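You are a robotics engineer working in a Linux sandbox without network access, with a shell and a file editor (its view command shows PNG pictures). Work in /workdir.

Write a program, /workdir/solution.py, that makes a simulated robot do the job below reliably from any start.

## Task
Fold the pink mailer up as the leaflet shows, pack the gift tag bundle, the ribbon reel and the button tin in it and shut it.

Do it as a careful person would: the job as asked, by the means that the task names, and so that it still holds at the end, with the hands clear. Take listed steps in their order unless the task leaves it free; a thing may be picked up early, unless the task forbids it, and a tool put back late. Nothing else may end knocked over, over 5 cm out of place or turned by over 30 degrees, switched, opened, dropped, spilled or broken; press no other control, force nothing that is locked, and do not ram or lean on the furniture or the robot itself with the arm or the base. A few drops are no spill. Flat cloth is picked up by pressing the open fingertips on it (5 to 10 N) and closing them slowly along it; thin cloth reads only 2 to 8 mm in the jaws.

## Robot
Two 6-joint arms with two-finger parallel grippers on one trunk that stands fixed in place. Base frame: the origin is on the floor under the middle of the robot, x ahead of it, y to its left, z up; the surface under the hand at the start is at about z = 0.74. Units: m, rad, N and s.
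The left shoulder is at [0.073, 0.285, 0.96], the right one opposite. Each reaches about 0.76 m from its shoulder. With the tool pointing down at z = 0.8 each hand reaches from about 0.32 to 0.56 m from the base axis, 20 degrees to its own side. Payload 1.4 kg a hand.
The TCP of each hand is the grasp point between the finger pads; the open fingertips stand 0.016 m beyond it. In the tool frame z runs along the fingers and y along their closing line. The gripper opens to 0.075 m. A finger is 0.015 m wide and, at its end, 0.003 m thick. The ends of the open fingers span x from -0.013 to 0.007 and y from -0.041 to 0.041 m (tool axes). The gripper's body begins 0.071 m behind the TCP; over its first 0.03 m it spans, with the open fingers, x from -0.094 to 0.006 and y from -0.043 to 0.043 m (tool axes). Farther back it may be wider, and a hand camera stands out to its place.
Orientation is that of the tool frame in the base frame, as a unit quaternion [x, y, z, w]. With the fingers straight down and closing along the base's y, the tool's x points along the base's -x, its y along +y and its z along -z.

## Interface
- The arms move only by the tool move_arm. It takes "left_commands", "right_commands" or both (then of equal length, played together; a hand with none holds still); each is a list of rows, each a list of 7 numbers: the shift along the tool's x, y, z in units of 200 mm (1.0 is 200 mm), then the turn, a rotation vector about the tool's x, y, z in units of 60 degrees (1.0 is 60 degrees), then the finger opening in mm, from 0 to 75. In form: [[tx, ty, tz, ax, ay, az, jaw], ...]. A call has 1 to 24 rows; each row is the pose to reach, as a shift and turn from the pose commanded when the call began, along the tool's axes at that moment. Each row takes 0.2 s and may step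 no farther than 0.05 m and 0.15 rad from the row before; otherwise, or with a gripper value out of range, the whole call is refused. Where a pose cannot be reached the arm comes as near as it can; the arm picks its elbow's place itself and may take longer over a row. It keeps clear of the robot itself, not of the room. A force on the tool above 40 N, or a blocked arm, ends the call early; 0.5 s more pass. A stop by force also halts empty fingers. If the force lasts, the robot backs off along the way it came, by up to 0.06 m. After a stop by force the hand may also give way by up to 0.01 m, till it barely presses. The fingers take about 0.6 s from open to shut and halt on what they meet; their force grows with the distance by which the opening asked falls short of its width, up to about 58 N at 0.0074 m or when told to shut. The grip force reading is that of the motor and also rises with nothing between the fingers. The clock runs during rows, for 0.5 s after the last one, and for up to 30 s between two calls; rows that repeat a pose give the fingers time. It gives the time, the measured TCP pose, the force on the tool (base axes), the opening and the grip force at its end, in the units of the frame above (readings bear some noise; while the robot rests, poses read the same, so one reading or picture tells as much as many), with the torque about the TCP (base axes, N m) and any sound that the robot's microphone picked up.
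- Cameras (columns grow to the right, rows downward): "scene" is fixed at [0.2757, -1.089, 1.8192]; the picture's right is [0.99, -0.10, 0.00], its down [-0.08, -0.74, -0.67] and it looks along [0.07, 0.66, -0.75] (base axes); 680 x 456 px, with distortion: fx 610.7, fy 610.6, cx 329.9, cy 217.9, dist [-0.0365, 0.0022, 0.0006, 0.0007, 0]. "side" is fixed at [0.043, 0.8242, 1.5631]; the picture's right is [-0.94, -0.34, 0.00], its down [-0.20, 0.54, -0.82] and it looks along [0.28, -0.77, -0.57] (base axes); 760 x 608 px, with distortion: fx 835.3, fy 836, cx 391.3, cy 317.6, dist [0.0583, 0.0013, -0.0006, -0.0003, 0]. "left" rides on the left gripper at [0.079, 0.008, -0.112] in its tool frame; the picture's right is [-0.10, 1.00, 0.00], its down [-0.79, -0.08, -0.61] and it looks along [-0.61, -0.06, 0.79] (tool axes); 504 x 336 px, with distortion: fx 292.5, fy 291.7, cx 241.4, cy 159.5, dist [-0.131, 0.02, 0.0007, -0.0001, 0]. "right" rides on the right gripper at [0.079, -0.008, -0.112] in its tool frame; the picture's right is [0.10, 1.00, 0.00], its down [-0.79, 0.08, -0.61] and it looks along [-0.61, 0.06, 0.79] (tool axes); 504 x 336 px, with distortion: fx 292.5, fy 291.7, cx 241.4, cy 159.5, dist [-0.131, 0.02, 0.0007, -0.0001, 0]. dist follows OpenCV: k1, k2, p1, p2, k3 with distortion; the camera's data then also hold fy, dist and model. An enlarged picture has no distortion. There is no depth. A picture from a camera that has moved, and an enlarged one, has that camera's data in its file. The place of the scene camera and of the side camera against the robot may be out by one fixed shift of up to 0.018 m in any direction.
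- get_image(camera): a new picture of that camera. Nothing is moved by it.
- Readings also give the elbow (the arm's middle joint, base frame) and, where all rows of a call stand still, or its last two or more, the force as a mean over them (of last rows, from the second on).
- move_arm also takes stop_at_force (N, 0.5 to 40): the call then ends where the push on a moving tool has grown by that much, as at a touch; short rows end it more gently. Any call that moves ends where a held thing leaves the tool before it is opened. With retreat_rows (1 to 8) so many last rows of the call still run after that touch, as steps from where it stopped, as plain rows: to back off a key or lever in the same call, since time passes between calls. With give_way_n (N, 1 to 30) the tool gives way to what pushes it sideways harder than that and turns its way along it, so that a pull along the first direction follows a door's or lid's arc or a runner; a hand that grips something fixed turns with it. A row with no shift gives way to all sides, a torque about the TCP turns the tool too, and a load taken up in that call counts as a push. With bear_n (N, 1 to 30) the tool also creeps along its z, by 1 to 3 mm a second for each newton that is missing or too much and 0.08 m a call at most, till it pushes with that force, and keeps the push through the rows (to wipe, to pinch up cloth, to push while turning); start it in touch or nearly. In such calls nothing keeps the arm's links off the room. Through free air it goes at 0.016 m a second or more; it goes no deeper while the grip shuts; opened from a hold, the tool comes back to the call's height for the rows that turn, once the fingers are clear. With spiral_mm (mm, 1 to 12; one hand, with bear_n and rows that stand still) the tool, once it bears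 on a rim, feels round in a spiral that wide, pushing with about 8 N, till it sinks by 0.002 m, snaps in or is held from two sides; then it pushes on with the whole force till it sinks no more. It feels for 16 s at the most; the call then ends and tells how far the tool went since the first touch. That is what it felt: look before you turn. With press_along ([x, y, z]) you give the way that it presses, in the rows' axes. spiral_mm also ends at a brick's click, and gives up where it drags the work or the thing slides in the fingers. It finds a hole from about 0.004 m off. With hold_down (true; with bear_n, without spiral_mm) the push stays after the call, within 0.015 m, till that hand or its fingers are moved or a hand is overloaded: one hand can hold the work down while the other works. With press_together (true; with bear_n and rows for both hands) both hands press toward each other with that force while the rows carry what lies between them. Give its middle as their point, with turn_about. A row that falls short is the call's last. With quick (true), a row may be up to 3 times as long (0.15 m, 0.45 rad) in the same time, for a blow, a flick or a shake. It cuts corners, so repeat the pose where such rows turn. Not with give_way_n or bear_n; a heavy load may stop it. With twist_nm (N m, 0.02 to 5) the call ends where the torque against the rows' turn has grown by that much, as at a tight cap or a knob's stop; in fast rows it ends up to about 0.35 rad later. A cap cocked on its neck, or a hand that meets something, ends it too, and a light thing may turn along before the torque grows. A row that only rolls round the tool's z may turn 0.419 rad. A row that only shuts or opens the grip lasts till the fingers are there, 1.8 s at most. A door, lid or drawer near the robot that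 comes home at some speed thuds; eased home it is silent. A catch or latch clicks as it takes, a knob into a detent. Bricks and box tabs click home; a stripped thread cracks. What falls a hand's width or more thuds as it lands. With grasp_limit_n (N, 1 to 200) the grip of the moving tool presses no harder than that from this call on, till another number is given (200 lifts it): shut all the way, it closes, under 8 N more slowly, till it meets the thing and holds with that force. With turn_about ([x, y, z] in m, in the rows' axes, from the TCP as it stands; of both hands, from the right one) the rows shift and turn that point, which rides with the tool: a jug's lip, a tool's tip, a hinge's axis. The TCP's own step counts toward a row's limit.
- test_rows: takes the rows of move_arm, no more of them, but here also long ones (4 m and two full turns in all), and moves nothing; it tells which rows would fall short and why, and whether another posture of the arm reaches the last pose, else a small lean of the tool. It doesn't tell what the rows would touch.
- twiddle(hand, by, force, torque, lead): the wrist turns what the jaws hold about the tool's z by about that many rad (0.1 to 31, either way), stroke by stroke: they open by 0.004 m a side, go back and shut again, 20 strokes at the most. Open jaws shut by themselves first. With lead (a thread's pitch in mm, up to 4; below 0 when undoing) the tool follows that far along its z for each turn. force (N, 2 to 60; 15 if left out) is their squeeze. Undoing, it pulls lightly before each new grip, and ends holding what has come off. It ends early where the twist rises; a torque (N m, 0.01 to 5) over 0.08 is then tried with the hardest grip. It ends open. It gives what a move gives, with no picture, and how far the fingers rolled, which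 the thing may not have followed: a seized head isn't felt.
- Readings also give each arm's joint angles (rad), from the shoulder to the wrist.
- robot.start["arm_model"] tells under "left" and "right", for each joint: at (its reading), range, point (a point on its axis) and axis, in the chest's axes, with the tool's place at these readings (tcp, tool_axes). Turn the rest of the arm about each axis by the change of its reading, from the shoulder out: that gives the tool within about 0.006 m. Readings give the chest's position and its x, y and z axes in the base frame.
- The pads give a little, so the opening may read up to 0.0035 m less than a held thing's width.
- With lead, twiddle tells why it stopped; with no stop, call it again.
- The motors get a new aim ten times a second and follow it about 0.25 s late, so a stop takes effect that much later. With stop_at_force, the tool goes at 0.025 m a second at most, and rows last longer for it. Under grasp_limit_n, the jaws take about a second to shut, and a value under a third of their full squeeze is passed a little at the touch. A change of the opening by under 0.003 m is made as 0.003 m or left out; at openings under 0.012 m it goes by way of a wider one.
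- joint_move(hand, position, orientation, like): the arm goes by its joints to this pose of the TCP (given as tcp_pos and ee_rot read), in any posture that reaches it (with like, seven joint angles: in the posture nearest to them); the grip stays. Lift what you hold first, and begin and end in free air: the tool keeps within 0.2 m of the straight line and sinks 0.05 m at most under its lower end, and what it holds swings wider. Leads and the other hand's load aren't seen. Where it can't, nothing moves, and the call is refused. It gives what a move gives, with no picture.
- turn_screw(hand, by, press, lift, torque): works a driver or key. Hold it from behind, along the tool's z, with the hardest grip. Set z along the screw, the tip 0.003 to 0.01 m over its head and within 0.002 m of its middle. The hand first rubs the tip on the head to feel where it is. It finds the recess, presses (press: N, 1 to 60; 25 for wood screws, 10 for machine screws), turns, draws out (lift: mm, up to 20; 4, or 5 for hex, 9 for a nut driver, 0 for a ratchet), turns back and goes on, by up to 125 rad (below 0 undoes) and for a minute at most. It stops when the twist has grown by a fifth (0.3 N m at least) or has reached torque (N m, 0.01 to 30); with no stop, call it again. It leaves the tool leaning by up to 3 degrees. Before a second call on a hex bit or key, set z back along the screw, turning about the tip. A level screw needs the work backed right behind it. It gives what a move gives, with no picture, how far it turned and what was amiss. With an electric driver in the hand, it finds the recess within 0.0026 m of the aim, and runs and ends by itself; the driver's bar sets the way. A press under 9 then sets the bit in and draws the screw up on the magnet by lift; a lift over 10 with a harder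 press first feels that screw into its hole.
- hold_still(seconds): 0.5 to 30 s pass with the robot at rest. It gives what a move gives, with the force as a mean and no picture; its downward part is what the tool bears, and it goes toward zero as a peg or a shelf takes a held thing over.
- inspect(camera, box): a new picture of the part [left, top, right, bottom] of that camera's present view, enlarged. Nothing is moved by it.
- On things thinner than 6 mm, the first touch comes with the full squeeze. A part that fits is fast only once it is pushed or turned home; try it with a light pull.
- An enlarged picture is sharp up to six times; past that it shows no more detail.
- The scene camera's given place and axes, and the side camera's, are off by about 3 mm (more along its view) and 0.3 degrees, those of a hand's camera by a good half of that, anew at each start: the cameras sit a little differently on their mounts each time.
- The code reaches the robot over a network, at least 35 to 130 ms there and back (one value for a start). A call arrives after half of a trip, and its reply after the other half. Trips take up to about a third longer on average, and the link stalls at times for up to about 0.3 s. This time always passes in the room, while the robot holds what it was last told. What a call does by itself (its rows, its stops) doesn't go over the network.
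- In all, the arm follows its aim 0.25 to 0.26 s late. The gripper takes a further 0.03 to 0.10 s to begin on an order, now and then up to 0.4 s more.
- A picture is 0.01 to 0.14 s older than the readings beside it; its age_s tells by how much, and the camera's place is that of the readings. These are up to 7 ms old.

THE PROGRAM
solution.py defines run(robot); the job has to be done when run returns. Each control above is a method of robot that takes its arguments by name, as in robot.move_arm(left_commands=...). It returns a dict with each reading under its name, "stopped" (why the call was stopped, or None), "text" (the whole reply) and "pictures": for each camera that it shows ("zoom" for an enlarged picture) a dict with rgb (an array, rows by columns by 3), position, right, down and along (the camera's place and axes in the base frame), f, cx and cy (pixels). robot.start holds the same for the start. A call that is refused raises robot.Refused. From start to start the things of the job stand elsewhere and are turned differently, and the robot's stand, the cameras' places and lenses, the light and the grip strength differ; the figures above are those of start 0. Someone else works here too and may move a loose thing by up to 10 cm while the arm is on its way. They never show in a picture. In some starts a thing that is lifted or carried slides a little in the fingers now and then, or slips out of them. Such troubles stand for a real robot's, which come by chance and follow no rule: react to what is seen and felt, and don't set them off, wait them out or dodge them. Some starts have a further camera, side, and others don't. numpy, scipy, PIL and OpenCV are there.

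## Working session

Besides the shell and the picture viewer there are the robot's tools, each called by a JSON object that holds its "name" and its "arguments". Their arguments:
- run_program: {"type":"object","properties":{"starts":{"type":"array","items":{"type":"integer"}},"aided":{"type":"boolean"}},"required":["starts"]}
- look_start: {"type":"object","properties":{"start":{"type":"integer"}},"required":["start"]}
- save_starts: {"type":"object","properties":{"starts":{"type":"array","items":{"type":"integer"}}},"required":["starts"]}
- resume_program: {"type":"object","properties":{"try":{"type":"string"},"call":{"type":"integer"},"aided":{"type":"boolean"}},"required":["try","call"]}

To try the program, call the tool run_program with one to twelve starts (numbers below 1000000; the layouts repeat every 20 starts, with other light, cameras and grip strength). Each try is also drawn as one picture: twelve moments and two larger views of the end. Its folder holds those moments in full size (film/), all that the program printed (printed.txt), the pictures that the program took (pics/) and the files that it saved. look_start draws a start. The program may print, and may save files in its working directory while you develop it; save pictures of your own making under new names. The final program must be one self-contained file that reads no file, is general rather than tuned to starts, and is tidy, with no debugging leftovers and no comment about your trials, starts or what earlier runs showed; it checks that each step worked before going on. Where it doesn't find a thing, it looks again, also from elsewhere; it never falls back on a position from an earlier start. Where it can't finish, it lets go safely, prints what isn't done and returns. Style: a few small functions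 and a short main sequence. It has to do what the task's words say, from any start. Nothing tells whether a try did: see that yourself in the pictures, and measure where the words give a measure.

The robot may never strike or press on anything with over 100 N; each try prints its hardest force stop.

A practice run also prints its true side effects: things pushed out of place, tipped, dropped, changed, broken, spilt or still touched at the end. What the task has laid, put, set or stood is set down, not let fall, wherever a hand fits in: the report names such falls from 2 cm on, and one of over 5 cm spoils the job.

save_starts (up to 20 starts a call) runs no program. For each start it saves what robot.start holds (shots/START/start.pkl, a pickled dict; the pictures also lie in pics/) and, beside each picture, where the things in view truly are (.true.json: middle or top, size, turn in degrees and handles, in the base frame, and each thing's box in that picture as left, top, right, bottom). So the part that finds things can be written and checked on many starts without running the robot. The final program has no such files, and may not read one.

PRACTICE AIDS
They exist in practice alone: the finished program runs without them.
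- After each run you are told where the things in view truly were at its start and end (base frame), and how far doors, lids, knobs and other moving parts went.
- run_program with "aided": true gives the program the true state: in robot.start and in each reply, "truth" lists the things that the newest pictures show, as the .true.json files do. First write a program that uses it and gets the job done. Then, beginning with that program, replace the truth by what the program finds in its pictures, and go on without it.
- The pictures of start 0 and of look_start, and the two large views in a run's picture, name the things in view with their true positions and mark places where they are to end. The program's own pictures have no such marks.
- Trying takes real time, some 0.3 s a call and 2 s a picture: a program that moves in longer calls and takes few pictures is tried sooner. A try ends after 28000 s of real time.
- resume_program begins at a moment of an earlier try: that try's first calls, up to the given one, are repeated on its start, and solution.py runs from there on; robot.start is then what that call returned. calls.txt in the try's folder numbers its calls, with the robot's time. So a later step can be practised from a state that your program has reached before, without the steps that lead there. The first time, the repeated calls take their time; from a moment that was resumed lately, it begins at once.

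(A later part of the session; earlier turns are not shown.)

{"name": "run_program", "arguments": {"starts": [147,149,178,160,161,163,166,168,170,175,176,167], "aided": true}}

```text
start 147: the program ran to its end; ended at 772 s after 488 calls; force stops 0; side effects: none; picture: runs/093_start147/film.png
truly, at the start (base frame, m): pink mailer middle [0.439, -0.23, 0.741], turned -99.0 degrees; gift tag bundle middle [0.649, 0.013, 0.748], turned -175.0 degrees; pink mailer inside top [0.443, -0.23, 0.743], turned -99.0 degrees; ribbon reel middle [0.337, -0.422, 0.748], turned 146.0 degrees; button tin middle [0.465, -0.52, 0.748], turned 70.0 degrees; pink mailer right front ear middle [0.346, -0.329, 0.741], turned to -0.0 degrees (shut 90.0, open 0.0); pink mailer right wall top middle [0.416, -0.378, 0.741], turned to -0.0 degrees (shut 90.0, open 0.0); pink mailer right inner wall middle [0.411, -0.406, 0.741], turned to -0.0 degrees (shut 90.0, open 0.0); pink mailer right outer wall middle [0.42, -0.348, 0.741], turned to -0.0 degrees (shut 90.0, open 0.0); pink mailer left front ear middle [0.381, -0.107, 0.741], turned to -0.0 degrees (shut 90.0, open 0.0); pink mailer front wall middle [0.362, -0.218, 0.741], turned to 0.0 degrees (shut 90.0, open 0.0); pink mailer right back ear middle [0.497, -0.353, 0.741], turned to 0.0 degrees (shut 90.0, open 0.0); pink mailer left wall top middle [0.462, -0.082, 0.741], turned to 0.0 degrees (shut 90.0, open 0.0); pink mailer left inner wall middle [0.467, -0.053, 0.741], turned to 0.0 degrees (shut 90.0, open 0.0); pink mailer left outer wall middle [0.458, -0.111, 0.741], turned to -0.0 degrees (shut 90.0, open 0.0); pink mailer back wall middle [0.516, -0.242, 0.741], turned to -0.0 degrees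 (shut 90.0, open 0.0)
truly, at the end (base frame, m): pink mailer middle [0.439, -0.004, 0.741], turned -87.0 degrees; gift tag bundle middle [0.438, 0.001, 0.751], turned -175.0 degrees; pink mailer inside top [0.443, -0.003, 0.743], turned -87.0 degrees; button tin middle [0.442, -0.043, 0.751], turned 162.0 degrees; pink mailer left wall top middle [0.434, 0.086, 0.795], turned to 82.4 degrees (shut 90.0, open 0.0); pink mailer right wall top middle [0.445, -0.094, 0.794], turned to 93.5 degrees (shut 90.0, open 0.0); pink mailer right outer wall middle [0.445, -0.097, 0.768], turned to 89.5 degrees (shut 90.0, open 0.0); pink mailer left outer wall middle [0.434, 0.09, 0.768], turned to 89.5 degrees (shut 90.0, open 0.0); pink mailer right front ear middle [0.415, -0.095, 0.767], turned to 89.4 degrees (shut 90.0, open 0.0); pink mailer left front ear middle [0.405, 0.085, 0.767], turned to 89.4 degrees (shut 90.0, open 0.0); pink mailer left inner wall middle [0.435, 0.083, 0.77], turned to 96.8 degrees (shut 90.0, open 0.0); pink mailer right inner wall middle [0.444, -0.09, 0.768], turned to 85.7 degrees (shut 90.0, open 0.0); pink mailer right lid wing middle [0.444, -0.083, 0.774], turned to 97.7 degrees (shut 90.0, open 0.0); pink mailer left lid wing middle [0.435, 0.076, 0.774], turned to 96.9 degrees (shut 90.0, open 0.0); pink mailer right back ear middle [0.473, -0.092, 0.766], turned to 89.4 degrees (shut 90.0, open 0.0); pink mailer left back ear middle [0.463, 0.088, 0.766], turned to 89.5 degrees (shut 90.0, open 0.0)
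truly, parts that move: pink mailer right front ear turns from 90 (shut) to 0 (open) degrees: -0 at the start, -54.2 to 158.2 on the way, 89.4 at the end; pink mailer right wall top turns from 90 (shut) to 0 (open) degrees: -0 at the start, -0 to 98.6 on the way, 93.5 at the end; pink mailer right inner wall turns from 90 (shut) to 0 (open) degrees: -0 at the start, -0.1 to 109.7 on the way, 85.7 at the end; pink mailer right outer wall turns from 90 (shut) to 0 (open) degrees: -0 at the start, -0 to 90.5 on the way, 89.5 at the end; pink mailer left front ear turns from 90 (shut) to 0 (open) degrees: -0 at the start, -54.2 to 158.2 on the way, 89.4 at the end; pink mailer front wall turns from 90 (shut) to 0 (open) degrees: 0 at the start, 0 to 153.4 on the way, 89 at the end; pink mailer right back ear turns from 90 (shut) to 0 (open) degrees: 0 at the start, -20.8 to 158.2 on the way, 89.4 at the end; pink mailer left wall top turns from 90 (shut) to 0 (open) degrees: 0 at the start, -0.1 to 99.3 on the way, 82.4 at the end
done

start 149: the program ran to its end; ended at 988 s after 766 calls; force stops 2, the hardest at 40 N; side effects: none; picture: runs/093_start149/film.png
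truly, at the start (base frame, m): pink mailer middle [0.492, 0.074, 0.741], turned -134.0 degrees; gift tag bundle middle [0.577, 0.423, 0.748], turned -75.0 degrees; pink mailer inside top [0.494, 0.071, 0.743], turned -134.0 degrees; ribbon reel middle [0.42, -0.248, 0.748], turned -19.0 degrees; button tin middle [0.509, -0.257, 0.748], turned -154.0 degrees; pink mailer right front ear middle [0.359, 0.046, 0.741], turned to -0.0 degrees (shut 90.0, open 0.0); pink mailer front wall middle [0.435, 0.128, 0.741], turned to 0.0 degrees (shut 90.0, open 0.0); pink mailer right outer wall middle [0.408, -0.012, 0.741], turned to -0.0 degrees (shut 90.0, open 0.0); pink mailer right wall top middle [0.388, -0.034, 0.741], turned to -0.0 degrees (shut 90.0, open 0.0); pink mailer left front ear middle [0.514, 0.208, 0.741], turned to -0.0 degrees (shut 90.0, open 0.0); pink mailer right inner wall middle [0.368, -0.055, 0.741], turned to 0.0 degrees (shut 90.0, open 0.0); pink mailer right back ear middle [0.469, -0.06, 0.741], turned to 0.0 degrees (shut 90.0, open 0.0); pink mailer left outer wall middle [0.575, 0.161, 0.741], turned to -0.0 degrees (shut 90.0, open 0.0); pink mailer back wall middle [0.548, 0.02, 0.741], turned to -0.0 degrees (shut 90.0, open 0.0); cage door middle [0.483, -0.693, 0.8], turned -90.0 degrees; pink mailer left wall top middle [0.595, 0.182, 0.741], turned to -0.0 degrees (shut 90.0, open 0.0)
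truly, at the end (base frame, m): pink mailer middle [0.457, -0.009, 0.741], turned -87.0 degrees; pink mailer right wall top middle [0.461, -0.099, 0.795], turned to 89.8 degrees (shut 90.0, open 0.0); pink mailer left wall top middle [0.453, 0.081, 0.795], turned to 82.0 degrees (shut 90.0, open 0.0); pink mailer right outer wall middle [0.461, -0.102, 0.768], turned to 89.5 degrees (shut 90.0, open 0.0); pink mailer right front ear middle [0.432, -0.1, 0.767], turned to 89.4 degrees (shut 90.0, open 0.0); pink mailer left outer wall middle [0.453, 0.084, 0.768], turned to 89.5 degrees (shut 90.0, open 0.0); pink mailer left front ear middle [0.423, 0.08, 0.767], turned to 89.4 degrees (shut 90.0, open 0.0); pink mailer right inner wall middle [0.461, -0.095, 0.769], turned to 89.4 degrees (shut 90.0, open 0.0); pink mailer left inner wall middle [0.453, 0.077, 0.77], turned to 97.2 degrees (shut 90.0, open 0.0); pink mailer right lid wing middle [0.461, -0.088, 0.773], turned to 97.7 degrees (shut 90.0, open 0.0); pink mailer left lid wing middle [0.454, 0.07, 0.773], turned to 97.5 degrees (shut 90.0, open 0.0); pink mailer lid middle [0.457, -0.009, 0.792], turned to 91.1 degrees (shut 90.0, open 0.0); pink mailer tuck flap middle [0.408, -0.011, 0.767], turned to 88.4 degrees (shut 90.0, open 0.0); pink mailer front wall middle [0.405, -0.011, 0.768], turned to 89.2 degrees (shut 90.0, open 0.0); pink mailer back wall middle [0.508, -0.007, 0.768], turned to 91.3 degrees (shut 90.0, open 0.0)
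truly, parts that move: pink mailer right front ear turns from 90 (shut) to 0 (open) degrees: -0 at the start, -55.3 to 158.2 on the way, 89.4 at the end; pink mailer front wall turns from 90 (shut) to 0 (open) degrees: 0 at the start, 0 to 153.7 on the way, 89.2 at the end; pink mailer right outer wall turns from 90 (shut) to 0 (open) degrees: -0 at the start, -0.2 to 90.5 on the way, 89.5 at the end; pink mailer right wall top turns from 90 (shut) to 0 (open) degrees: -0 at the start, -0 to 99.2 on the way, 89.8 at the end; pink mailer left front ear turns from 90 (shut) to 0 (open) degrees: -0 at the start, -55.3 to 159.6 on the way, 89.4 at the end; pink mailer right inner wall turns from 90 (shut) to 0 (open) degrees: 0 at the start, 0 to 109.9 on the way, 89.4 at the end; pink mailer right back ear turns from 90 (shut) to 0 (open) degrees: 0 at the start, -21.8 to 157.1 on the way, 89.4 at the end; pink mailer left outer wall turns from 90 (shut) to 0 (open) degrees: -0 at the start, -0 to 90.5 on the way, 89.5 at the end
done

start 178: the program ran to its end; ended at 844 s after 596 calls; force stops 1, the hardest at 40 N; side effects: none; picture: runs/093_start178/film.png
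truly, at the start (base frame, m): pink mailer middle [0.274, 0.033, 0.741], turned -74.0 degrees; gift tag bundle middle [0.354, 0.294, 0.748], turned 140.0 degrees; pink mailer inside top [0.278, 0.035, 0.743], turned -74.0 degrees; ribbon reel middle [0.241, -0.234, 0.748], turned 152.0 degrees; button tin middle [0.258, -0.353, 0.748], turned 28.0 degrees; pink mailer left outer wall middle [0.241, 0.149, 0.741], turned to -0.0 degrees (shut 90.0, open 0.0); pink mailer back wall middle [0.349, 0.055, 0.741], turned to -0.0 degrees (shut 90.0, open 0.0); pink mailer front wall middle [0.2, 0.012, 0.741], turned to 0.0 degrees (shut 90.0, open 0.0); pink mailer left back ear middle [0.316, 0.163, 0.741], turned to 0.0 degrees (shut 90.0, open 0.0); pink mailer left front ear middle [0.169, 0.12, 0.741], turned to -0.0 degrees (shut 90.0, open 0.0); pink mailer left wall top middle [0.232, 0.177, 0.741], turned to -0.0 degrees (shut 90.0, open 0.0); pink mailer left inner wall middle [0.224, 0.205, 0.741], turned to -0.0 degrees (shut 90.0, open 0.0); pink mailer right inner wall middle [0.325, -0.138, 0.741], turned to 0.0 degrees (shut 90.0, open 0.0); pink mailer right wall top middle [0.316, -0.11, 0.741], turned to -0.0 degrees (shut 90.0, open 0.0); pink mailer lid middle [0.423, 0.077, 0.741], turned to -0.0 degrees (shut 90.0, open 0.0); pink mailer right outer wall middle [0.308, -0.082, 0.741], turned to -0.0 degrees (shut 90.0, open 0.0)
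truly, at the end (base frame, m): pink mailer middle [0.408, -0.009, 0.741], turned -85.0 degrees; gift tag bundle middle [0.411, -0.01, 0.751], turned 177.0 degrees; pink mailer inside top [0.412, -0.009, 0.743], turned -85.0 degrees; ribbon reel middle [0.396, 0.039, 0.751], turned -113.0 degrees; button tin middle [0.408, -0.054, 0.751], turned 55.0 degrees; pink mailer left wall top middle [0.401, 0.081, 0.795], turned to 82.2 degrees (shut 90.0, open 0.0); pink mailer right wall top middle [0.415, -0.099, 0.794], turned to 94.1 degrees (shut 90.0, open 0.0); pink mailer left outer wall middle [0.4, 0.084, 0.768], turned to 89.5 degrees (shut 90.0, open 0.0); pink mailer right outer wall middle [0.416, -0.102, 0.768], turned to 89.5 degrees (shut 90.0, open 0.0); pink mailer left inner wall middle [0.401, 0.077, 0.77], turned to 97.0 degrees (shut 90.0, open 0.0); pink mailer right front ear middle [0.386, -0.101, 0.767], turned to 89.4 degrees (shut 90.0, open 0.0); pink mailer left lid wing middle [0.402, 0.07, 0.773], turned to 97.0 degrees (shut 90.0, open 0.0); pink mailer right inner wall middle [0.415, -0.095, 0.768], turned to 85.1 degrees (shut 90.0, open 0.0); pink mailer right lid wing middle [0.415, -0.088, 0.773], turned to 97.0 degrees (shut 90.0, open 0.0); pink mailer left back ear middle [0.429, 0.083, 0.766], turned to 89.5 degrees (shut 90.0, open 0.0); pink mailer right back ear middle [0.444, -0.097, 0.766], turned to 89.4 degrees (shut 90.0, open 0.0)
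truly, parts that move: pink mailer left outer wall turns from 90 (shut) to 0 (open) degrees: -0 at the start, -0.1 to 90.4 on the way, 89.5 at the end; pink mailer back wall turns from 90 (shut) to 0 (open) degrees: -0 at the start, -0 to 150.1 on the way, 91.4 at the end; pink mailer front wall turns from 90 (shut) to 0 (open) degrees: 0 at the start, 0 to 153.9 on the way, 89.1 at the end; pink mailer left back ear turns from 90 (shut) to 0 (open) degrees: 0 at the start, -38.2 to 149.2 on the way, 89.5 at the end; pink mailer left front ear turns from 90 (shut) to 0 (open) degrees: -0 at the start, -50 to 164.1 on the way, 89.4 at the end; pink mailer left wall top turns from 90 (shut) to 0 (open) degrees: -0 at the start, -0 to 99.1 on the way, 82.2 at the end; pink mailer left inner wall turns from 90 (shut) to 0 (open) degrees: -0 at the start, -0 to 109.7 on the way, 97 at the end; pink mailer right inner wall turns from 90 (shut) to 0 (open) degrees: 0 at the start, 0 to 105.2 on the way, 85.1 at the end
done

start 160: the program ran to its end; ended at 795 s after 559 calls; force stops 0; side effects: none; picture: runs/093_start160/film.png
truly, at the start (base frame, m): pink mailer middle [0.334, -0.105, 0.741], turned -94.0 degrees; gift tag bundle middle [0.321, 0.162, 0.748], turned -96.0 degrees; pink mailer inside top [0.338, -0.105, 0.743], turned -94.0 degrees; ribbon reel middle [0.456, -0.371, 0.748], turned 135.0 degrees; button tin middle [0.429, -0.527, 0.748], turned -59.0 degrees; pink mailer left front ear middle [0.266, 0.013, 0.741], turned to -0.0 degrees (shut 90.0, open 0.0); pink mailer front wall middle [0.256, -0.099, 0.741], turned to 0.0 degrees (shut 90.0, open 0.0); pink mailer left outer wall middle [0.343, 0.015, 0.741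], turned to -0.0 degrees (shut 90.0, open 0.0); pink mailer left wall top middle [0.345, 0.044, 0.741], turned to -0.0 degrees (shut 90.0, open 0.0); pink mailer left inner wall middle [0.347, 0.073, 0.741], turned to 0.0 degrees (shut 90.0, open 0.0); pink mailer left back ear middle [0.419, 0.001, 0.741], turned to 0.0 degrees (shut 90.0, open 0.0); pink mailer back wall middle [0.412, -0.111, 0.741], turned to -0.0 degrees (shut 90.0, open 0.0); pink mailer right inner wall middle [0.321, -0.283, 0.741], turned to 0.0 degrees (shut 90.0, open 0.0); pink mailer right front ear middle [0.249, -0.211, 0.741], turned to -0.0 degrees (shut 90.0, open 0.0); pink mailer right wall top middle [0.323, -0.255, 0.741], turned to 0.0 degrees (shut 90.0, open 0.0); pink mailer right outer wall middle [0.325, -0.225, 0.741], turned to -0.0 degrees (shut 90.0, open 0.0)
truly, at the end (base frame, m): pink mailer middle [0.439, -0.004, 0.741], turned -87.0 degrees; pink mailer left wall top middle [0.434, 0.087, 0.795], turned to 82.5 degrees (shut 90.0, open 0.0); pink mailer right wall top middle [0.444, -0.094, 0.794], turned to 93.8 degrees (shut 90.0, open 0.0); pink mailer right outer wall middle [0.444, -0.097, 0.768], turned to 89.5 degrees (shut 90.0, open 0.0); pink mailer left outer wall middle [0.433, 0.09, 0.768], turned to 89.5 degrees (shut 90.0, open 0.0); pink mailer left front ear middle [0.404, 0.085, 0.767], turned to 89.4 degrees (shut 90.0, open 0.0); pink mailer left inner wall middle [0.434, 0.083, 0.77], turned to 96.7 degrees (shut 90.0, open 0.0); pink mailer right inner wall middle [0.444, -0.09, 0.768], turned to 85.4 degrees (shut 90.0, open 0.0); pink mailer right lid wing middle [0.444, -0.083, 0.774], turned to 97.7 degrees (shut 90.0, open 0.0);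 pink mailer left lid wing middle [0.435, 0.076, 0.774], turned to 97.9 degrees (shut 90.0, open 0.0); pink mailer lid middle [0.439, -0.004, 0.792], turned to 91.1 degrees (shut 90.0, open 0.0); pink mailer tuck flap middle [0.39, -0.006, 0.767], turned to 88.5 degrees (shut 90.0, open 0.0); pink mailer front wall middle [0.387, -0.007, 0.768], turned to 89.2 degrees (shut 90.0, open 0.0); pink mailer back wall middle [0.49, -0.001, 0.768], turned to 91.3 degrees (shut 90.0, open 0.0); mailer leaflet middle [0.749, -0.095, 0.873], turned -90.0 degrees; ball of twine middle [0.763, 0.305, 0.775], turned -90.0 degrees
truly, parts that move: pink mailer left front ear turns from 90 (shut) to 0 (open) degrees: -0 at the start, -52.5 to 157.5 on the way, 89.4 at the end; pink mailer front wall turns from 90 (shut) to 0 (open) degrees: 0 at the start, 0 to 154.6 on the way, 89.2 at the end; pink mailer left outer wall turns from 90 (shut) to 0 (open) degrees: -0 at the start, -0.1 to 90.5 on the way, 89.5 at the end; pink mailer left wall top turns from 90 (shut) to 0 (open) degrees: -0 at the start, -0 to 99.1 on the way, 82.5 at the end; pink mailer left inner wall turns from 90 (shut) to 0 (open) degrees: 0 at the start, 0 to 109 on the way, 96.7 at the end; pink mailer left back ear turns from 90 (shut) to 0 (open) degrees: 0 at the start, -36.6 to 156.5 on the way, 89.4 at the end; pink mailer back wall turns from 90 (shut) to 0 (open) degrees: -0 at the start, -0 to 149.9 on the way, 91.3 at the end; pink mailer right inner wall turns from 90 (shut) to 0 (open) degrees: 0 at the start, 0 to 109.3 on the way, 85.4 at the end
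done

start 161: the program ran to its end; ended at 817 s after 636 calls; force stops 0; side effects: none; picture: runs/093_start161/film.png
truly, at the start (base frame, m): pink mailer middle [0.405, -0.036, 0.741], turned -103.0 degrees; gift tag bundle middle [0.417, 0.226, 0.748], turned -166.0 degrees; pink mailer inside top [0.409, -0.037, 0.743], turned -103.0 degrees; ribbon reel middle [0.456, -0.34, 0.748], turned -132.0 degrees; button tin middle [0.591, -0.317, 0.748], turned 127.0 degrees; pink mailer left front ear middle [0.354, 0.09, 0.741], turned to -0.0 degrees (shut 90.0, open 0.0); pink mailer front wall middle [0.329, -0.019, 0.741], turned to 0.0 degrees (shut 90.0, open 0.0); pink mailer right inner wall middle [0.366, -0.211, 0.741], turned to 0.0 degrees (shut 90.0, open 0.0); pink mailer right wall top middle [0.372, -0.183, 0.741], turned to -0.0 degrees (shut 90.0, open 0.0); pink mailer right outer wall middle [0.379, -0.154, 0.741], turned to -0.0 degrees (shut 90.0, open 0.0); pink mailer right front ear middle [0.306, -0.129, 0.741], turned to -0.0 degrees (shut 90.0, open 0.0); pink mailer left outer wall middle [0.431, 0.081, 0.741], turned to -0.0 degrees (shut 90.0, open 0.0); pink mailer right back ear middle [0.455, -0.163, 0.741], turned to 0.0 degrees (shut 90.0, open 0.0); pink mailer left wall top middle [0.437, 0.11, 0.741], turned to -0.0 degrees (shut 90.0, open 0.0); pink mailer left inner wall middle [0.444, 0.138, 0.741], turned to -0.0 degrees (shut 90.0, open 0.0); pink mailer right lid wing middle [0.534, -0.169, 0.741], turned to 0.0 degrees (shut 90.0, open 0.0)
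truly, at the end (base frame, m): pink mailer right wall top middle [0.457, -0.096, 0.794], turned to 93.7 degrees (shut 90.0, open 0.0); pink mailer left wall top middle [0.451, 0.084, 0.795], turned to 81.6 degrees (shut 90.0, open 0.0); pink mailer right outer wall middle [0.457, -0.099, 0.768], turned to 89.5 degrees (shut 90.0, open 0.0); pink mailer right front ear middle [0.427, -0.097, 0.767], turned to 89.4 degrees (shut 90.0, open 0.0); pink mailer left outer wall middle [0.451, 0.088, 0.768], turned to 89.5 degrees (shut 90.0, open 0.0); pink mailer right inner wall middle [0.457, -0.092, 0.768], turned to 85.5 degrees (shut 90.0, open 0.0); pink mailer left inner wall middle [0.451, 0.08, 0.77], turned to 97.5 degrees (shut 90.0, open 0.0); pink mailer right lid wing middle [0.457, -0.085, 0.773], turned to 97.3 degrees (shut 90.0, open 0.0); pink mailer lid middle [0.454, -0.006, 0.792], turned to 91.1 degrees (shut 90.0, open 0.0); pink mailer front wall middle [0.402, -0.008, 0.768], turned to 89.1 degrees (shut 90.0, open 0.0); pink mailer back wall middle [0.505, -0.004, 0.768], turned to 91.4 degrees (shut 90.0, open 0.0); mailer leaflet middle [0.799, -0.045, 0.873], turned -90.0 degrees; ball of twine middle [0.813, 0.355, 0.775], turned -90.0 degrees
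truly, parts that move: pink mailer left front ear turns from 90 (shut) to 0 (open) degrees: -0 at the start, -49.1 to 163.9 on the way, 89.4 at the end; pink mailer front wall turns from 90 (shut) to 0 (open) degrees: 0 at the start, 0 to 153.7 on the way, 89.1 at the end; pink mailer right inner wall turns from 90 (shut) to 0 (open) degrees: 0 at the start, 0 to 109.8 on the way, 85.5 at the end; pink mailer right wall top turns from 90 (shut) to 0 (open) degrees: -0 at the start, -0 to 99 on the way, 93.7 at the end; pink mailer right outer wall turns from 90 (shut) to 0 (open) degrees: -0 at the start, -0 to 90.5 on the way, 89.5 at the end; pink mailer right front ear turns from 90 (shut) to 0 (open) degrees: -0 at the start, -49.1 to 162.8 on the way, 89.4 at the end; pink mailer left outer wall turns from 90 (shut) to 0 (open) degrees: -0 at the start, -0 to 90.4 on the way, 89.5 at the end; pink mailer right back ear turns from 90 (shut) to 0 (open) degrees: 0 at the start, -21 to 156.6 on the way, 89.4 at the end
done

start 163: the program ran to its end; ended at 801 s after 525 calls; force stops 0; side effects: none; picture: runs/093_start163/film.png
truly, at the start (base frame, m): pink mailer middle [0.39, 0.101, 0.741], turned -89.0 degrees; gift tag bundle middle [0.385, 0.432, 0.748], turned 170.0 degrees; pink mailer inside top [0.394, 0.101, 0.743], turned -89.0 degrees; ribbon reel middle [0.351, -0.343, 0.748], turned -16.0 degrees; button tin middle [0.357, -0.255, 0.748], turned 14.0 degrees; pink mailer right inner wall middle [0.394, -0.078, 0.741], turned to 0.0 degrees (shut 90.0, open 0.0); pink mailer right front ear middle [0.316, -0.013, 0.741], turned to -0.0 degrees (shut 90.0, open 0.0); pink mailer right wall top middle [0.393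, -0.049, 0.741], turned to -0.0 degrees (shut 90.0, open 0.0); pink mailer right outer wall middle [0.392, -0.019, 0.741], turned to -0.0 degrees (shut 90.0, open 0.0); pink mailer left front ear middle [0.31, 0.211, 0.741], turned to -0.0 degrees (shut 90.0, open 0.0); pink mailer front wall middle [0.312, 0.099, 0.741], turned to 0.0 degrees (shut 90.0, open 0.0); pink mailer right back ear middle [0.469, -0.009, 0.741], turned to 0.0 degrees (shut 90.0, open 0.0); pink mailer left outer wall middle [0.387, 0.221, 0.741], turned to -0.0 degrees (shut 90.0, open 0.0); pink mailer left wall top middle [0.386, 0.251, 0.741], turned to -0.0 degrees (shut 90.0, open 0.0); pink mailer left inner wall middle [0.385, 0.28, 0.741], turned to -0.0 degrees (shut 90.0, open 0.0); pink mailer left back ear middle [0.463, 0.215, 0.741], turned to 0.0 degrees (shut 90.0, open 0.0)
truly, at the end (base frame, m): pink mailer middle [0.436, -0.001, 0.741], turned -88.0 degrees; gift tag bundle middle [0.439, 0.001, 0.751], turned 180.0 degrees; pink mailer inside top [0.44, 0.0, 0.743], turned -88.0 degrees; ribbon reel middle [0.43, 0.05, 0.751], turned 70.0 degrees; button tin middle [0.435, -0.043, 0.751], turned 103.0 degrees; pink mailer right wall top middle [0.439, -0.091, 0.794], turned to 93.7 degrees (shut 90.0, open 0.0); pink mailer left wall top middle [0.433, 0.09, 0.795], turned to 82.8 degrees (shut 90.0, open 0.0); pink mailer right outer wall middle [0.439, -0.094, 0.768], turned to 89.5 degrees (shut 90.0, open 0.0); pink mailer right front ear middle [0.409, -0.092, 0.767], turned to 89.4 degrees (shut 90.0, open 0.0); pink mailer left outer wall middle [0.433, 0.093, 0.768], turned to 89.5 degrees (shut 90.0, open 0.0); pink mailer left front ear middle [0.404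, 0.089, 0.767], turned to 89.4 degrees (shut 90.0, open 0.0); pink mailer right inner wall middle [0.439, -0.087, 0.768], turned to 85.5 degrees (shut 90.0, open 0.0); pink mailer left inner wall middle [0.433, 0.086, 0.77], turned to 96.4 degrees (shut 90.0, open 0.0); pink mailer right lid wing middle [0.439, -0.08, 0.774], turned to 98.2 degrees (shut 90.0, open 0.0); pink mailer left lid wing middle [0.434, 0.079, 0.773], turned to 95.7 degrees (shut 90.0, open 0.0); pink mailer right back ear middle [0.468, -0.09, 0.766], turned to 89.4 degrees (shut 90.0, open 0.0)
truly, parts that move: pink mailer right inner wall turns from 90 (shut) to 0 (open) degrees: 0 at the start, 0 to 108.8 on the way, 85.5 at the end; pink mailer right front ear turns from 90 (shut) to 0 (open) degrees: -0 at the start, -50.4 to 159 on the way, 89.4 at the end; pink mailer right wall top turns from 90 (shut) to 0 (open) degrees: -0 at the start, -0 to 98.8 on the way, 93.7 at the end; pink mailer right outer wall turns from 90 (shut) to 0 (open) degrees: -0 at the start, -0.5 to 90.5 on the way, 89.5 at the end; pink mailer left front ear turns from 90 (shut) to 0 (open) degrees: -0 at the start, -50.4 to 166.1 on the way, 89.4 at the end; pink mailer front wall turns from 90 (shut) to 0 (open) degrees: 0 at the start, 0 to 154 on the way, 89.1 at the end; pink mailer right back ear turns from 90 (shut) to 0 (open) degrees: 0 at the start, -20 to 161.9 on the way, 89.4 at the end; pink mailer left outer wall turns from 90 (shut) to 0 (open) degrees: -0 at the start, -0 to 90.5 on the way, 89.5 at the end
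done

start 166: the program ran to its end; ended at 798 s after 520 calls; force stops 0; side effects: none; picture: runs/093_start166/film.png
truly, at the start (base frame, m): pink mailer middle [0.325, -0.115, 0.741], turned -77.0 degrees; gift tag bundle middle [0.388, 0.077, 0.748], turned 170.0 degrees; pink mailer inside top [0.329, -0.114, 0.743], turned -77.0 degrees; ribbon reel middle [0.343, -0.409, 0.748], turned 61.0 degrees; button tin middle [0.423, -0.36, 0.748], turned 21.0 degrees; pink mailer left outer wall middle [0.297, 0.002, 0.741], turned to -0.0 degrees (shut 90.0, open 0.0); pink mailer left wall top middle [0.291, 0.031, 0.741], turned to -0.0 degrees (shut 90.0, open 0.0); pink mailer left front ear middle [0.225, -0.023, 0.741], turned to -0.0 degrees (shut 90.0, open 0.0); pink mailer left inner wall middle [0.284, 0.059, 0.741], turned to -0.0 degrees (shut 90.0, open 0.0); pink mailer left back ear middle [0.374, 0.012, 0.741], turned to 0.0 degrees (shut 90.0, open 0.0); pink mailer front wall middle [0.249, -0.132, 0.741], turned to 0.0 degrees (shut 90.0, open 0.0); pink mailer right front ear middle [0.275, -0.241, 0.741], turned to -0.0 degrees (shut 90.0, open 0.0); pink mailer back wall middle [0.401, -0.097, 0.741], turned to -0.0 degrees (shut 90.0, open 0.0); pink mailer right wall top middle [0.359, -0.261, 0.741], turned to -0.0 degrees (shut 90.0, open 0.0); pink mailer right inner wall middle [0.365, -0.289, 0.741], turned to 0.0 degrees (shut 90.0, open 0.0); pink mailer left lid wing middle [0.453, 0.019, 0.741], turned to 0.0 degrees (shut 90.0, open 0.0)
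truly, at the end (base frame, m): pink mailer middle [0.437, -0.004, 0.741], turned -90.0 degrees; ribbon reel middle [0.432, 0.042, 0.751], turned 154.0 degrees; button tin middle [0.433, -0.046, 0.751], turned 110.0 degrees; pink mailer left wall top middle [0.438, 0.086, 0.795], turned to 84.0 degrees (shut 90.0, open 0.0); pink mailer right wall top middle [0.437, -0.094, 0.795], turned to 82.7 degrees (shut 90.0, open 0.0); pink mailer left outer wall middle [0.438, 0.089, 0.768], turned to 89.5 degrees (shut 90.0, open 0.0); pink mailer left front ear middle [0.408, 0.086, 0.767], turned to 89.4 degrees (shut 90.0, open 0.0); pink mailer right outer wall middle [0.437, -0.098, 0.768], turned to 89.5 degrees (shut 90.0, open 0.0); pink mailer left inner wall middle [0.438, 0.082, 0.77], turned to 95.2 degrees (shut 90.0, open 0.0); pink mailer right front ear middle [0.408, -0.094, 0.767], turned to 89.4 degrees (shut 90.0, open 0.0); pink mailer left lid wing middle [0.438, 0.075, 0.774], turned to 97.7 degrees (shut 90.0, open 0.0); pink mailer right inner wall middle [0.437, -0.091, 0.77], turned to 96.5 degrees (shut 90.0, open 0.0); pink mailer right lid wing middle [0.438, -0.084, 0.773], turned to 97.2 degrees (shut 90.0, open 0.0); pink mailer left back ear middle [0.466, 0.086, 0.766], turned to 89.4 degrees (shut 90.0, open 0.0); pink mailer right back ear middle [0.466, -0.094, 0.766], turned to 89.5 degrees (shut 90.0, open 0.0); pink mailer lid middle [0.438, -0.004, 0.792], turned to 90.9 degrees (shut 90.0, open 0.0)
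truly, parts that move: pink mailer left outer wall turns from 90 (shut) to 0 (open) degrees: -0 at the start, -0 to 90.5 on the way, 89.5 at the end; pink mailer left wall top turns from 90 (shut) to 0 (open) degrees: -0 at the start, -0 to 99.2 on the way, 84 at the end; pink mailer left front ear turns from 90 (shut) to 0 (open) degrees: -0 at the start, -44.7 to 159.9 on the way, 89.4 at the end; pink mailer left inner wall turns from 90 (shut) to 0 (open) degrees: -0 at the start, -0 to 107.4 on the way, 95.2 at the end; pink mailer left back ear turns from 90 (shut) to 0 (open) degrees: 0 at the start, -35.9 to 155.6 on the way, 89.4 at the end; pink mailer front wall turns from 90 (shut) to 0 (open) degrees: 0 at the start, 0 to 152.5 on the way, 89.1 at the end; pink mailer right front ear turns from 90 (shut) to 0 (open) degrees: -0 at the start, -44.7 to 163.3 on the way, 89.4 at the end; pink mailer back wall turns from 90 (shut) to 0 (open) degrees: -0 at the start, -0 to 149.4 on the way, 91.4 at the end
done

start 168: the program ran to its end; ended at 723 s after 518 calls; force stops 0; side effects: none; picture: runs/093_start168/film.png
truly, at the start (base frame, m): pink mailer middle [0.397, -0.025, 0.741], turned -80.0 degrees; gift tag bundle middle [0.633, 0.28, 0.748], turned -7.0 degrees; pink mailer inside top [0.401, -0.024, 0.743], turned -80.0 degrees; ribbon reel middle [0.592, -0.249, 0.748], turned -82.0 degrees; button tin middle [0.41, -0.328, 0.748], turned -14.0 degrees; pink mailer right front ear middle [0.341, -0.149, 0.741], turned to -0.0 degrees (shut 90.0, open 0.0); pink mailer left front ear middle [0.302, 0.072, 0.741], turned to -0.0 degrees (shut 90.0, open 0.0); pink mailer left wall top middle [0.37, 0.122,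 0.741], turned to -0.0 degrees (shut 90.0, open 0.0); pink mailer right outer wall middle [0.418, -0.143, 0.741], turned to -0.0 degrees (shut 90.0, open 0.0); pink mailer left outer wall middle [0.376, 0.093, 0.741], turned to -0.0 degrees (shut 90.0, open 0.0); pink mailer right wall top middle [0.424, -0.173, 0.741], turned to -0.0 degrees (shut 90.0, open 0.0); pink mailer left inner wall middle [0.365, 0.151, 0.741], turned to 0.0 degrees (shut 90.0, open 0.0); pink mailer right inner wall middle [0.429, -0.201, 0.741], turned to 0.0 degrees (shut 90.0, open 0.0); pink mailer front wall middle [0.32, -0.039, 0.741], turned to 0.0 degrees (shut 90.0, open 0.0); pink mailer left back ear middle [0.452, 0.099, 0.741], turned to 0.0 degrees (shut 90.0, open 0.0); pink mailer right back ear middle [0.492, -0.122, 0.741], turned to 0.0 degrees (shut 90.0, open 0.0)
truly, at the end (base frame, m): pink mailer middle [0.51, 0.066, 0.795], turned -146.0 degrees; gift tag bundle middle [0.534, 0.015, 0.753], turned 127.0 degrees; pink mailer inside top [0.511, 0.064, 0.791], turned -146.0 degrees; ribbon reel middle [0.511, -0.323, 0.748], turned -37.0 degrees; button tin middle [0.504, -0.084, 0.751], turned 90.0 degrees; pink mailer right front ear middle [0.448, -0.006, 0.822], turned to 89.4 degrees (shut 90.0, open 0.0); pink mailer right inner wall middle [0.453, -0.005, 0.793], turned to 84.9 degrees (shut 90.0, open 0.0); pink mailer right outer wall middle [0.447, -0.009, 0.793], turned to 89.5 degrees (shut 90.0, open 0.0); pink mailer front wall middle [0.524, 0.043, 0.846], turned to 90.8 degrees (shut 90.0, open 0.0); pink mailer right wall top middle [0.464, -0.029, 0.793], turned to 94.3 degrees (shut 90.0, open 0.0); pink mailer right back ear middle [0.449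, -0.005, 0.764], turned to 89.4 degrees (shut 90.0, open 0.0); pink mailer back wall middle [0.525, 0.044, 0.743], turned to 90.0 degrees (shut 90.0, open 0.0); pink mailer right lid wing middle [0.484, -0.076, 0.742], turned to 0.9 degrees (shut 90.0, open 0.0); pink mailer left front ear middle [0.598, 0.095, 0.825], turned to 89.4 degrees (shut 90.0, open 0.0); pink mailer lid middle [0.568, -0.019, 0.743], turned to -0.1 degrees (shut 90.0, open 0.0); pink mailer left inner wall middle [0.597, 0.09, 0.796], turned to 97.7 degrees (shut 90.0, open 0.0)
truly, parts that move: pink mailer right front ear turns from 90 (shut) to 0 (open) degrees: -0 at the start, -51.2 to 160.9 on the way, 89.4 at the end; pink mailer left front ear turns from 90 (shut) to 0 (open) degrees: -0 at the start, -51.2 to 160.7 on the way, 89.4 at the end; pink mailer left wall top turns from 90 (shut) to 0 (open) degrees: -0 at the start, -0 to 99.3 on the way, 81.4 at the end; pink mailer right outer wall turns from 90 (shut) to 0 (open) degrees: -0 at the start, -1.5 to 90.6 on the way, 89.5 at the end; pink mailer left outer wall turns from 90 (shut) to 0 (open) degrees: -0 at the start, -0 to 90.5 on the way, 89.5 at the end; pink mailer right wall top turns from 90 (shut) to 0 (open) degrees: -0 at the start, -0.4 to 98.7 on the way, 94.3 at the end; pink mailer left inner wall turns from 90 (shut) to 0 (open) degrees: 0 at the start, 0 to 109.8 on the way, 97.7 at the end; pink mailer right inner wall turns from 90 (shut) to 0 (open) degrees: 0 at the start, -0.2 to 108.9 on the way, 84.9 at the end
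FAILED a move was cut short @ pack/in_tray/move/play

start 170: the program ran to its end; ended at 809 s after 593 calls; force stops 0; side effects: none; picture: runs/093_start170/film.png
truly, at the start (base frame, m): pink mailer middle [0.298, -0.041, 0.741], turned -98.0 degrees; gift tag bundle middle [0.481, 0.214, 0.748], turned -106.0 degrees; pink mailer inside top [0.302, -0.042, 0.743], turned -98.0 degrees; ribbon reel middle [0.518, -0.23, 0.748], turned 39.0 degrees; button tin middle [0.461, -0.326, 0.748], turned 74.0 degrees; pink mailer left front ear middle [0.237, 0.08, 0.741], turned to -0.0 degrees (shut 90.0, open 0.0); pink mailer left outer wall middle [0.314, 0.078, 0.741], turned to -0.0 degrees (shut 90.0, open 0.0); pink mailer left wall top middle [0.318, 0.107, 0.741], turned to -0.0 degrees (shut 90.0, open 0.0); pink mailer left inner wall middle [0.322, 0.136, 0.741], turned to -0.0 degrees (shut 90.0, open 0.0); pink mailer front wall middle [0.221, -0.031, 0.741], turned to 0.0 degrees (shut 90.0, open 0.0); pink mailer left back ear middle [0.389, 0.06, 0.741], turned to 0.0 degrees (shut 90.0, open 0.0); pink mailer back wall middle [0.376, -0.052, 0.741], turned to -0.0 degrees (shut 90.0, open 0.0); pink mailer right inner wall middle [0.274, -0.219, 0.741], turned to 0.0 degrees (shut 90.0, open 0.0); pink mailer right wall top middle [0.278, -0.19, 0.741], turned to -0.0 degrees (shut 90.0, open 0.0); pink mailer right back ear middle [0.359, -0.163, 0.741], turned to 0.0 degrees (shut 90.0, open 0.0); pink mailer right outer wall middle [0.282, -0.16, 0.741], turned to -0.0 degrees (shut 90.0, open 0.0)
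truly, at the end (base frame, m): pink mailer middle [0.44, -0.003, 0.741], turned -90.0 degrees; pink mailer right wall top middle [0.44, -0.093, 0.794], turned to 93.9 degrees (shut 90.0, open 0.0); pink mailer left wall top middle [0.44, 0.087, 0.795], turned to 82.4 degrees (shut 90.0, open 0.0); pink mailer right outer wall middle [0.44, -0.097, 0.768], turned to 89.5 degrees (shut 90.0, open 0.0); pink mailer left outer wall middle [0.44, 0.09, 0.768], turned to 89.5 degrees (shut 90.0, open 0.0); pink mailer right front ear middle [0.41, -0.093, 0.767], turned to 89.4 degrees (shut 90.0, open 0.0); pink mailer left inner wall middle [0.44, 0.083, 0.77], turned to 96.7 degrees (shut 90.0, open 0.0); pink mailer right inner wall middle [0.44, -0.089, 0.768], turned to 85.3 degrees (shut 90.0, open 0.0); pink mailer right lid wing middle [0.44, -0.082, 0.773], turned to 97.8 degrees (shut 90.0, open 0.0); pink mailer left lid wing middle [0.44, 0.077, 0.773], turned to 96.6 degrees (shut 90.0, open 0.0); pink mailer left back ear middle [0.468, 0.087, 0.766], turned to 89.5 degrees (shut 90.0, open 0.0); pink mailer lid middle [0.44, -0.003, 0.792], turned to 90.9 degrees (shut 90.0, open 0.0); pink mailer tuck flap middle [0.391, -0.003, 0.767], turned to 88.6 degrees (shut 90.0, open 0.0); pink mailer front wall middle [0.388, -0.003, 0.768], turned to 89.0 degrees (shut 90.0, open 0.0); pink mailer back wall middle [0.491, -0.003, 0.768], turned to 91.4 degrees (shut 90.0, open 0.0); mailer leaflet middle [0.703, 0.054, 0.873], turned -90.0 degrees
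truly, parts that move: pink mailer left front ear turns from 90 (shut) to 0 (open) degrees: -0 at the start, -46.7 to 163.7 on the way, 89.4 at the end; pink mailer left outer wall turns from 90 (shut) to 0 (open) degrees: -0 at the start, -0 to 90.5 on the way, 89.5 at the end; pink mailer left wall top turns from 90 (shut) to 0 (open) degrees: -0 at the start, -0 to 99.1 on the way, 82.4 at the end; pink mailer left inner wall turns from 90 (shut) to 0 (open) degrees: -0 at the start, -0 to 108.4 on the way, 96.7 at the end; pink mailer front wall turns from 90 (shut) to 0 (open) degrees: 0 at the start, 0 to 153 on the way, 89 at the end; pink mailer left back ear turns from 90 (shut) to 0 (open) degrees: 0 at the start, -39.7 to 150.7 on the way, 89.5 at the end; pink mailer back wall turns from 90 (shut) to 0 (open) degrees: -0 at the start, -0 to 150.2 on the way, 91.4 at the end; pink mailer right inner wall turns from 90 (shut) to 0 (open) degrees: 0 at the start, 0 to 108.6 on the way, 85.3 at the end
done

start 175: the program ran to its end; ended at 802 s after 555 calls; force stops 0; side effects: none; picture: runs/093_start175/film.png
truly, at the start (base frame, m): pink mailer middle [0.335, 0.102, 0.741], turned -80.0 degrees; gift tag bundle middle [0.433, 0.305, 0.748], turned 99.0 degrees; pink mailer inside top [0.339, 0.102, 0.743], turned -80.0 degrees; ribbon reel middle [0.457, -0.144, 0.748], turned 95.0 degrees; button tin middle [0.476, -0.279, 0.748], turned 139.0 degrees; pink mailer right inner wall middle [0.366, -0.075, 0.741], turned to 0.0 degrees (shut 90.0, open 0.0); pink mailer right wall top middle [0.361, -0.046, 0.741], turned to -0.0 degrees (shut 90.0, open 0.0); pink mailer right outer wall middle [0.356, -0.017, 0.741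], turned to -0.0 degrees (shut 90.0, open 0.0); pink mailer right front ear middle [0.279, -0.022, 0.741], turned to -0.0 degrees (shut 90.0, open 0.0); pink mailer right back ear middle [0.43, 0.004, 0.741], turned to 0.0 degrees (shut 90.0, open 0.0); pink mailer left outer wall middle [0.314, 0.22, 0.741], turned to -0.0 degrees (shut 90.0, open 0.0); pink mailer left front ear middle [0.24, 0.199, 0.741], turned to -0.0 degrees (shut 90.0, open 0.0); pink mailer left wall top middle [0.309, 0.249, 0.741], turned to 0.0 degrees (shut 90.0, open 0.0); pink mailer front wall middle [0.259, 0.088, 0.741], turned to -0.0 degrees (shut 90.0, open 0.0); pink mailer left inner wall middle [0.304, 0.278, 0.741], turned to 0.0 degrees (shut 90.0, open 0.0); pink mailer left back ear middle [0.391, 0.225, 0.741], turned to 0.0 degrees (shut 90.0, open 0.0)
truly, at the end (base frame, m): pink mailer middle [0.449, 0.001, 0.741], turned -89.0 degrees; gift tag bundle middle [0.454, 0.001, 0.751], turned -179.0 degrees; pink mailer inside top [0.453, 0.001, 0.743], turned -89.0 degrees; ribbon reel middle [0.441, 0.045, 0.751], turned -177.0 degrees; button tin middle [0.445, -0.044, 0.751], turned -132.0 degrees; pink mailer left wall top middle [0.447, 0.091, 0.795], turned to 89.6 degrees (shut 90.0, open 0.0); pink mailer right wall top middle [0.451, -0.089, 0.794], turned to 93.4 degrees (shut 90.0, open 0.0); pink mailer left outer wall middle [0.447, 0.094, 0.768], turned to 89.5 degrees (shut 90.0, open 0.0); pink mailer left front ear middle [0.418, 0.09, 0.767], turned to 89.4 degrees (shut 90.0, open 0.0); pink mailer right outer wall middle [0.451, -0.093, 0.768], turned to 89.5 degrees (shut 90.0, open 0.0); pink mailer right front ear middle [0.422, -0.09, 0.767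], turned to 89.4 degrees (shut 90.0, open 0.0); pink mailer left inner wall middle [0.448, 0.087, 0.769], turned to 89.6 degrees (shut 90.0, open 0.0); pink mailer left lid wing middle [0.448, 0.08, 0.773], turned to 96.9 degrees (shut 90.0, open 0.0); pink mailer right inner wall middle [0.451, -0.086, 0.768], turned to 85.8 degrees (shut 90.0, open 0.0); pink mailer right lid wing middle [0.451, -0.079, 0.773], turned to 97.5 degrees (shut 90.0, open 0.0); pink mailer left back ear middle [0.476, 0.091, 0.766], turned to 89.4 degrees (shut 90.0, open 0.0)
truly, parts that move: pink mailer right inner wall turns from 90 (shut) to 0 (open) degrees: 0 at the start, 0 to 108.6 on the way, 85.8 at the end; pink mailer right wall top turns from 90 (shut) to 0 (open) degrees: -0 at the start, -0.1 to 98.5 on the way, 93.4 at the end; pink mailer right outer wall turns from 90 (shut) to 0 (open) degrees: -0 at the start, -1.2 to 90.5 on the way, 89.5 at the end; pink mailer right front ear turns from 90 (shut) to 0 (open) degrees: -0 at the start, -49.5 to 157.1 on the way, 89.4 at the end; pink mailer right back ear turns from 90 (shut) to 0 (open) degrees: 0 at the start, -20.9 to 163.4 on the way, 89.4 at the end; pink mailer left outer wall turns from 90 (shut) to 0 (open) degrees: -0 at the start, -0.1 to 90.5 on the way, 89.5 at the end; pink mailer left front ear turns from 90 (shut) to 0 (open) degrees: -0 at the start, -49.5 to 163.4 on the way, 89.4 at the end; pink mailer left wall top turns from 90 (shut) to 0 (open) degrees: 0 at the start, 0 to 99.2 on the way, 89.6 at the end
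done

start 176: the program ran to its end; ended at 660 s after 510 calls; force stops 0; side effects: button tin was dropped, not set down; button tin was let fall 76 cm into its place; picture: runs/093_start176/film.png
truly, at the start (base frame, m): pink mailer middle [0.388, -0.094, 0.741], turned -91.0 degrees; gift tag bundle middle [0.528, 0.182, 0.748], turned -65.0 degrees; pink mailer inside top [0.392, -0.094, 0.743], turned -91.0 degrees; ribbon reel middle [0.42, -0.431, 0.748], turned 16.0 degrees; button tin middle [0.571, -0.375, 0.748], turned -22.0 degrees; pink mailer left front ear middle [0.315, 0.02, 0.741], turned to -0.0 degrees (shut 90.0, open 0.0); pink mailer front wall middle [0.311, -0.092, 0.741], turned to 0.0 degrees (shut 90.0, open 0.0); pink mailer left outer wall middle [0.392, 0.026, 0.741], turned to -0.0 degrees (shut 90.0, open 0.0); pink mailer left wall top middle [0.392, 0.056, 0.741], turned to -0.0 degrees (shut 90.0, open 0.0); pink mailer left inner wall middle [0.393, 0.085, 0.741], turned to -0.0 degrees (shut 90.0, open 0.0); pink mailer left back ear middle [0.468, 0.016, 0.741], turned to 0.0 degrees (shut 90.0, open 0.0); pink mailer right front ear middle [0.309, -0.204, 0.741], turned to -0.0 degrees (shut 90.0, open 0.0); pink mailer back wall middle [0.467, -0.096, 0.741], turned to -0.0 degrees (shut 90.0, open 0.0); pink mailer right outer wall middle [0.385, -0.214, 0.741], turned to -0.0 degrees (shut 90.0, open 0.0); pink mailer right wall top middle [0.385, -0.244, 0.741], turned to -0.0 degrees (shut 90.0, open 0.0); pink mailer left lid wing middle [0.546, 0.003, 0.741], turned to 0.0 degrees (shut 90.0, open 0.0)
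truly, at the end (base frame, m): pink mailer middle [0.363, 0.101, 0.741], turned -143.0 degrees; gift tag bundle middle [0.36, 0.091, 0.751], turned -46.0 degrees; pink mailer inside top [0.365, 0.098, 0.743], turned -143.0 degrees; ribbon reel middle [0.385, 0.128, 0.751], turned 55.0 degrees; pink mailer tuck flap middle [0.391, 0.063, 0.917], turned to -0.0 degrees (shut 90.0, open 0.0); pink mailer left wall top middle [0.435, 0.156, 0.794], turned to 92.8 degrees (shut 90.0, open 0.0); pink mailer front wall middle [0.332, 0.142, 0.768], turned to 90.1 degrees (shut 90.0, open 0.0); pink mailer left lid wing middle [0.475, 0.12, 0.845], turned to -7.5 degrees (shut 90.0, open 0.0); pink mailer left inner wall middle [0.432, 0.153, 0.768], turned to 86.4 degrees (shut 90.0, open 0.0); pink mailer left outer wall middle [0.437, 0.158, 0.768], turned to 89.5 degrees (shut 90.0, open 0.0); pink mailer lid middle [0.393, 0.062, 0.844], turned to 1.5 degrees (shut 90.0, open 0.0); pink mailer right wall top middle [0.291, 0.047, 0.794], turned to 94.4 degrees (shut 90.0, open 0.0); pink mailer right lid wing middle [0.312, 0.001, 0.845], turned to 1.4 degrees (shut 90.0, open 0.0); pink mailer back wall middle [0.394, 0.06, 0.768], turned to 90.3 degrees (shut 90.0, open 0.0); pink mailer right inner wall middle [0.294, 0.049, 0.768], turned to 84.8 degrees (shut 90.0, open 0.0); pink mailer right outer wall middle [0.288, 0.045, 0.768], turned to 89.5 degrees (shut 90.0, open 0.0)
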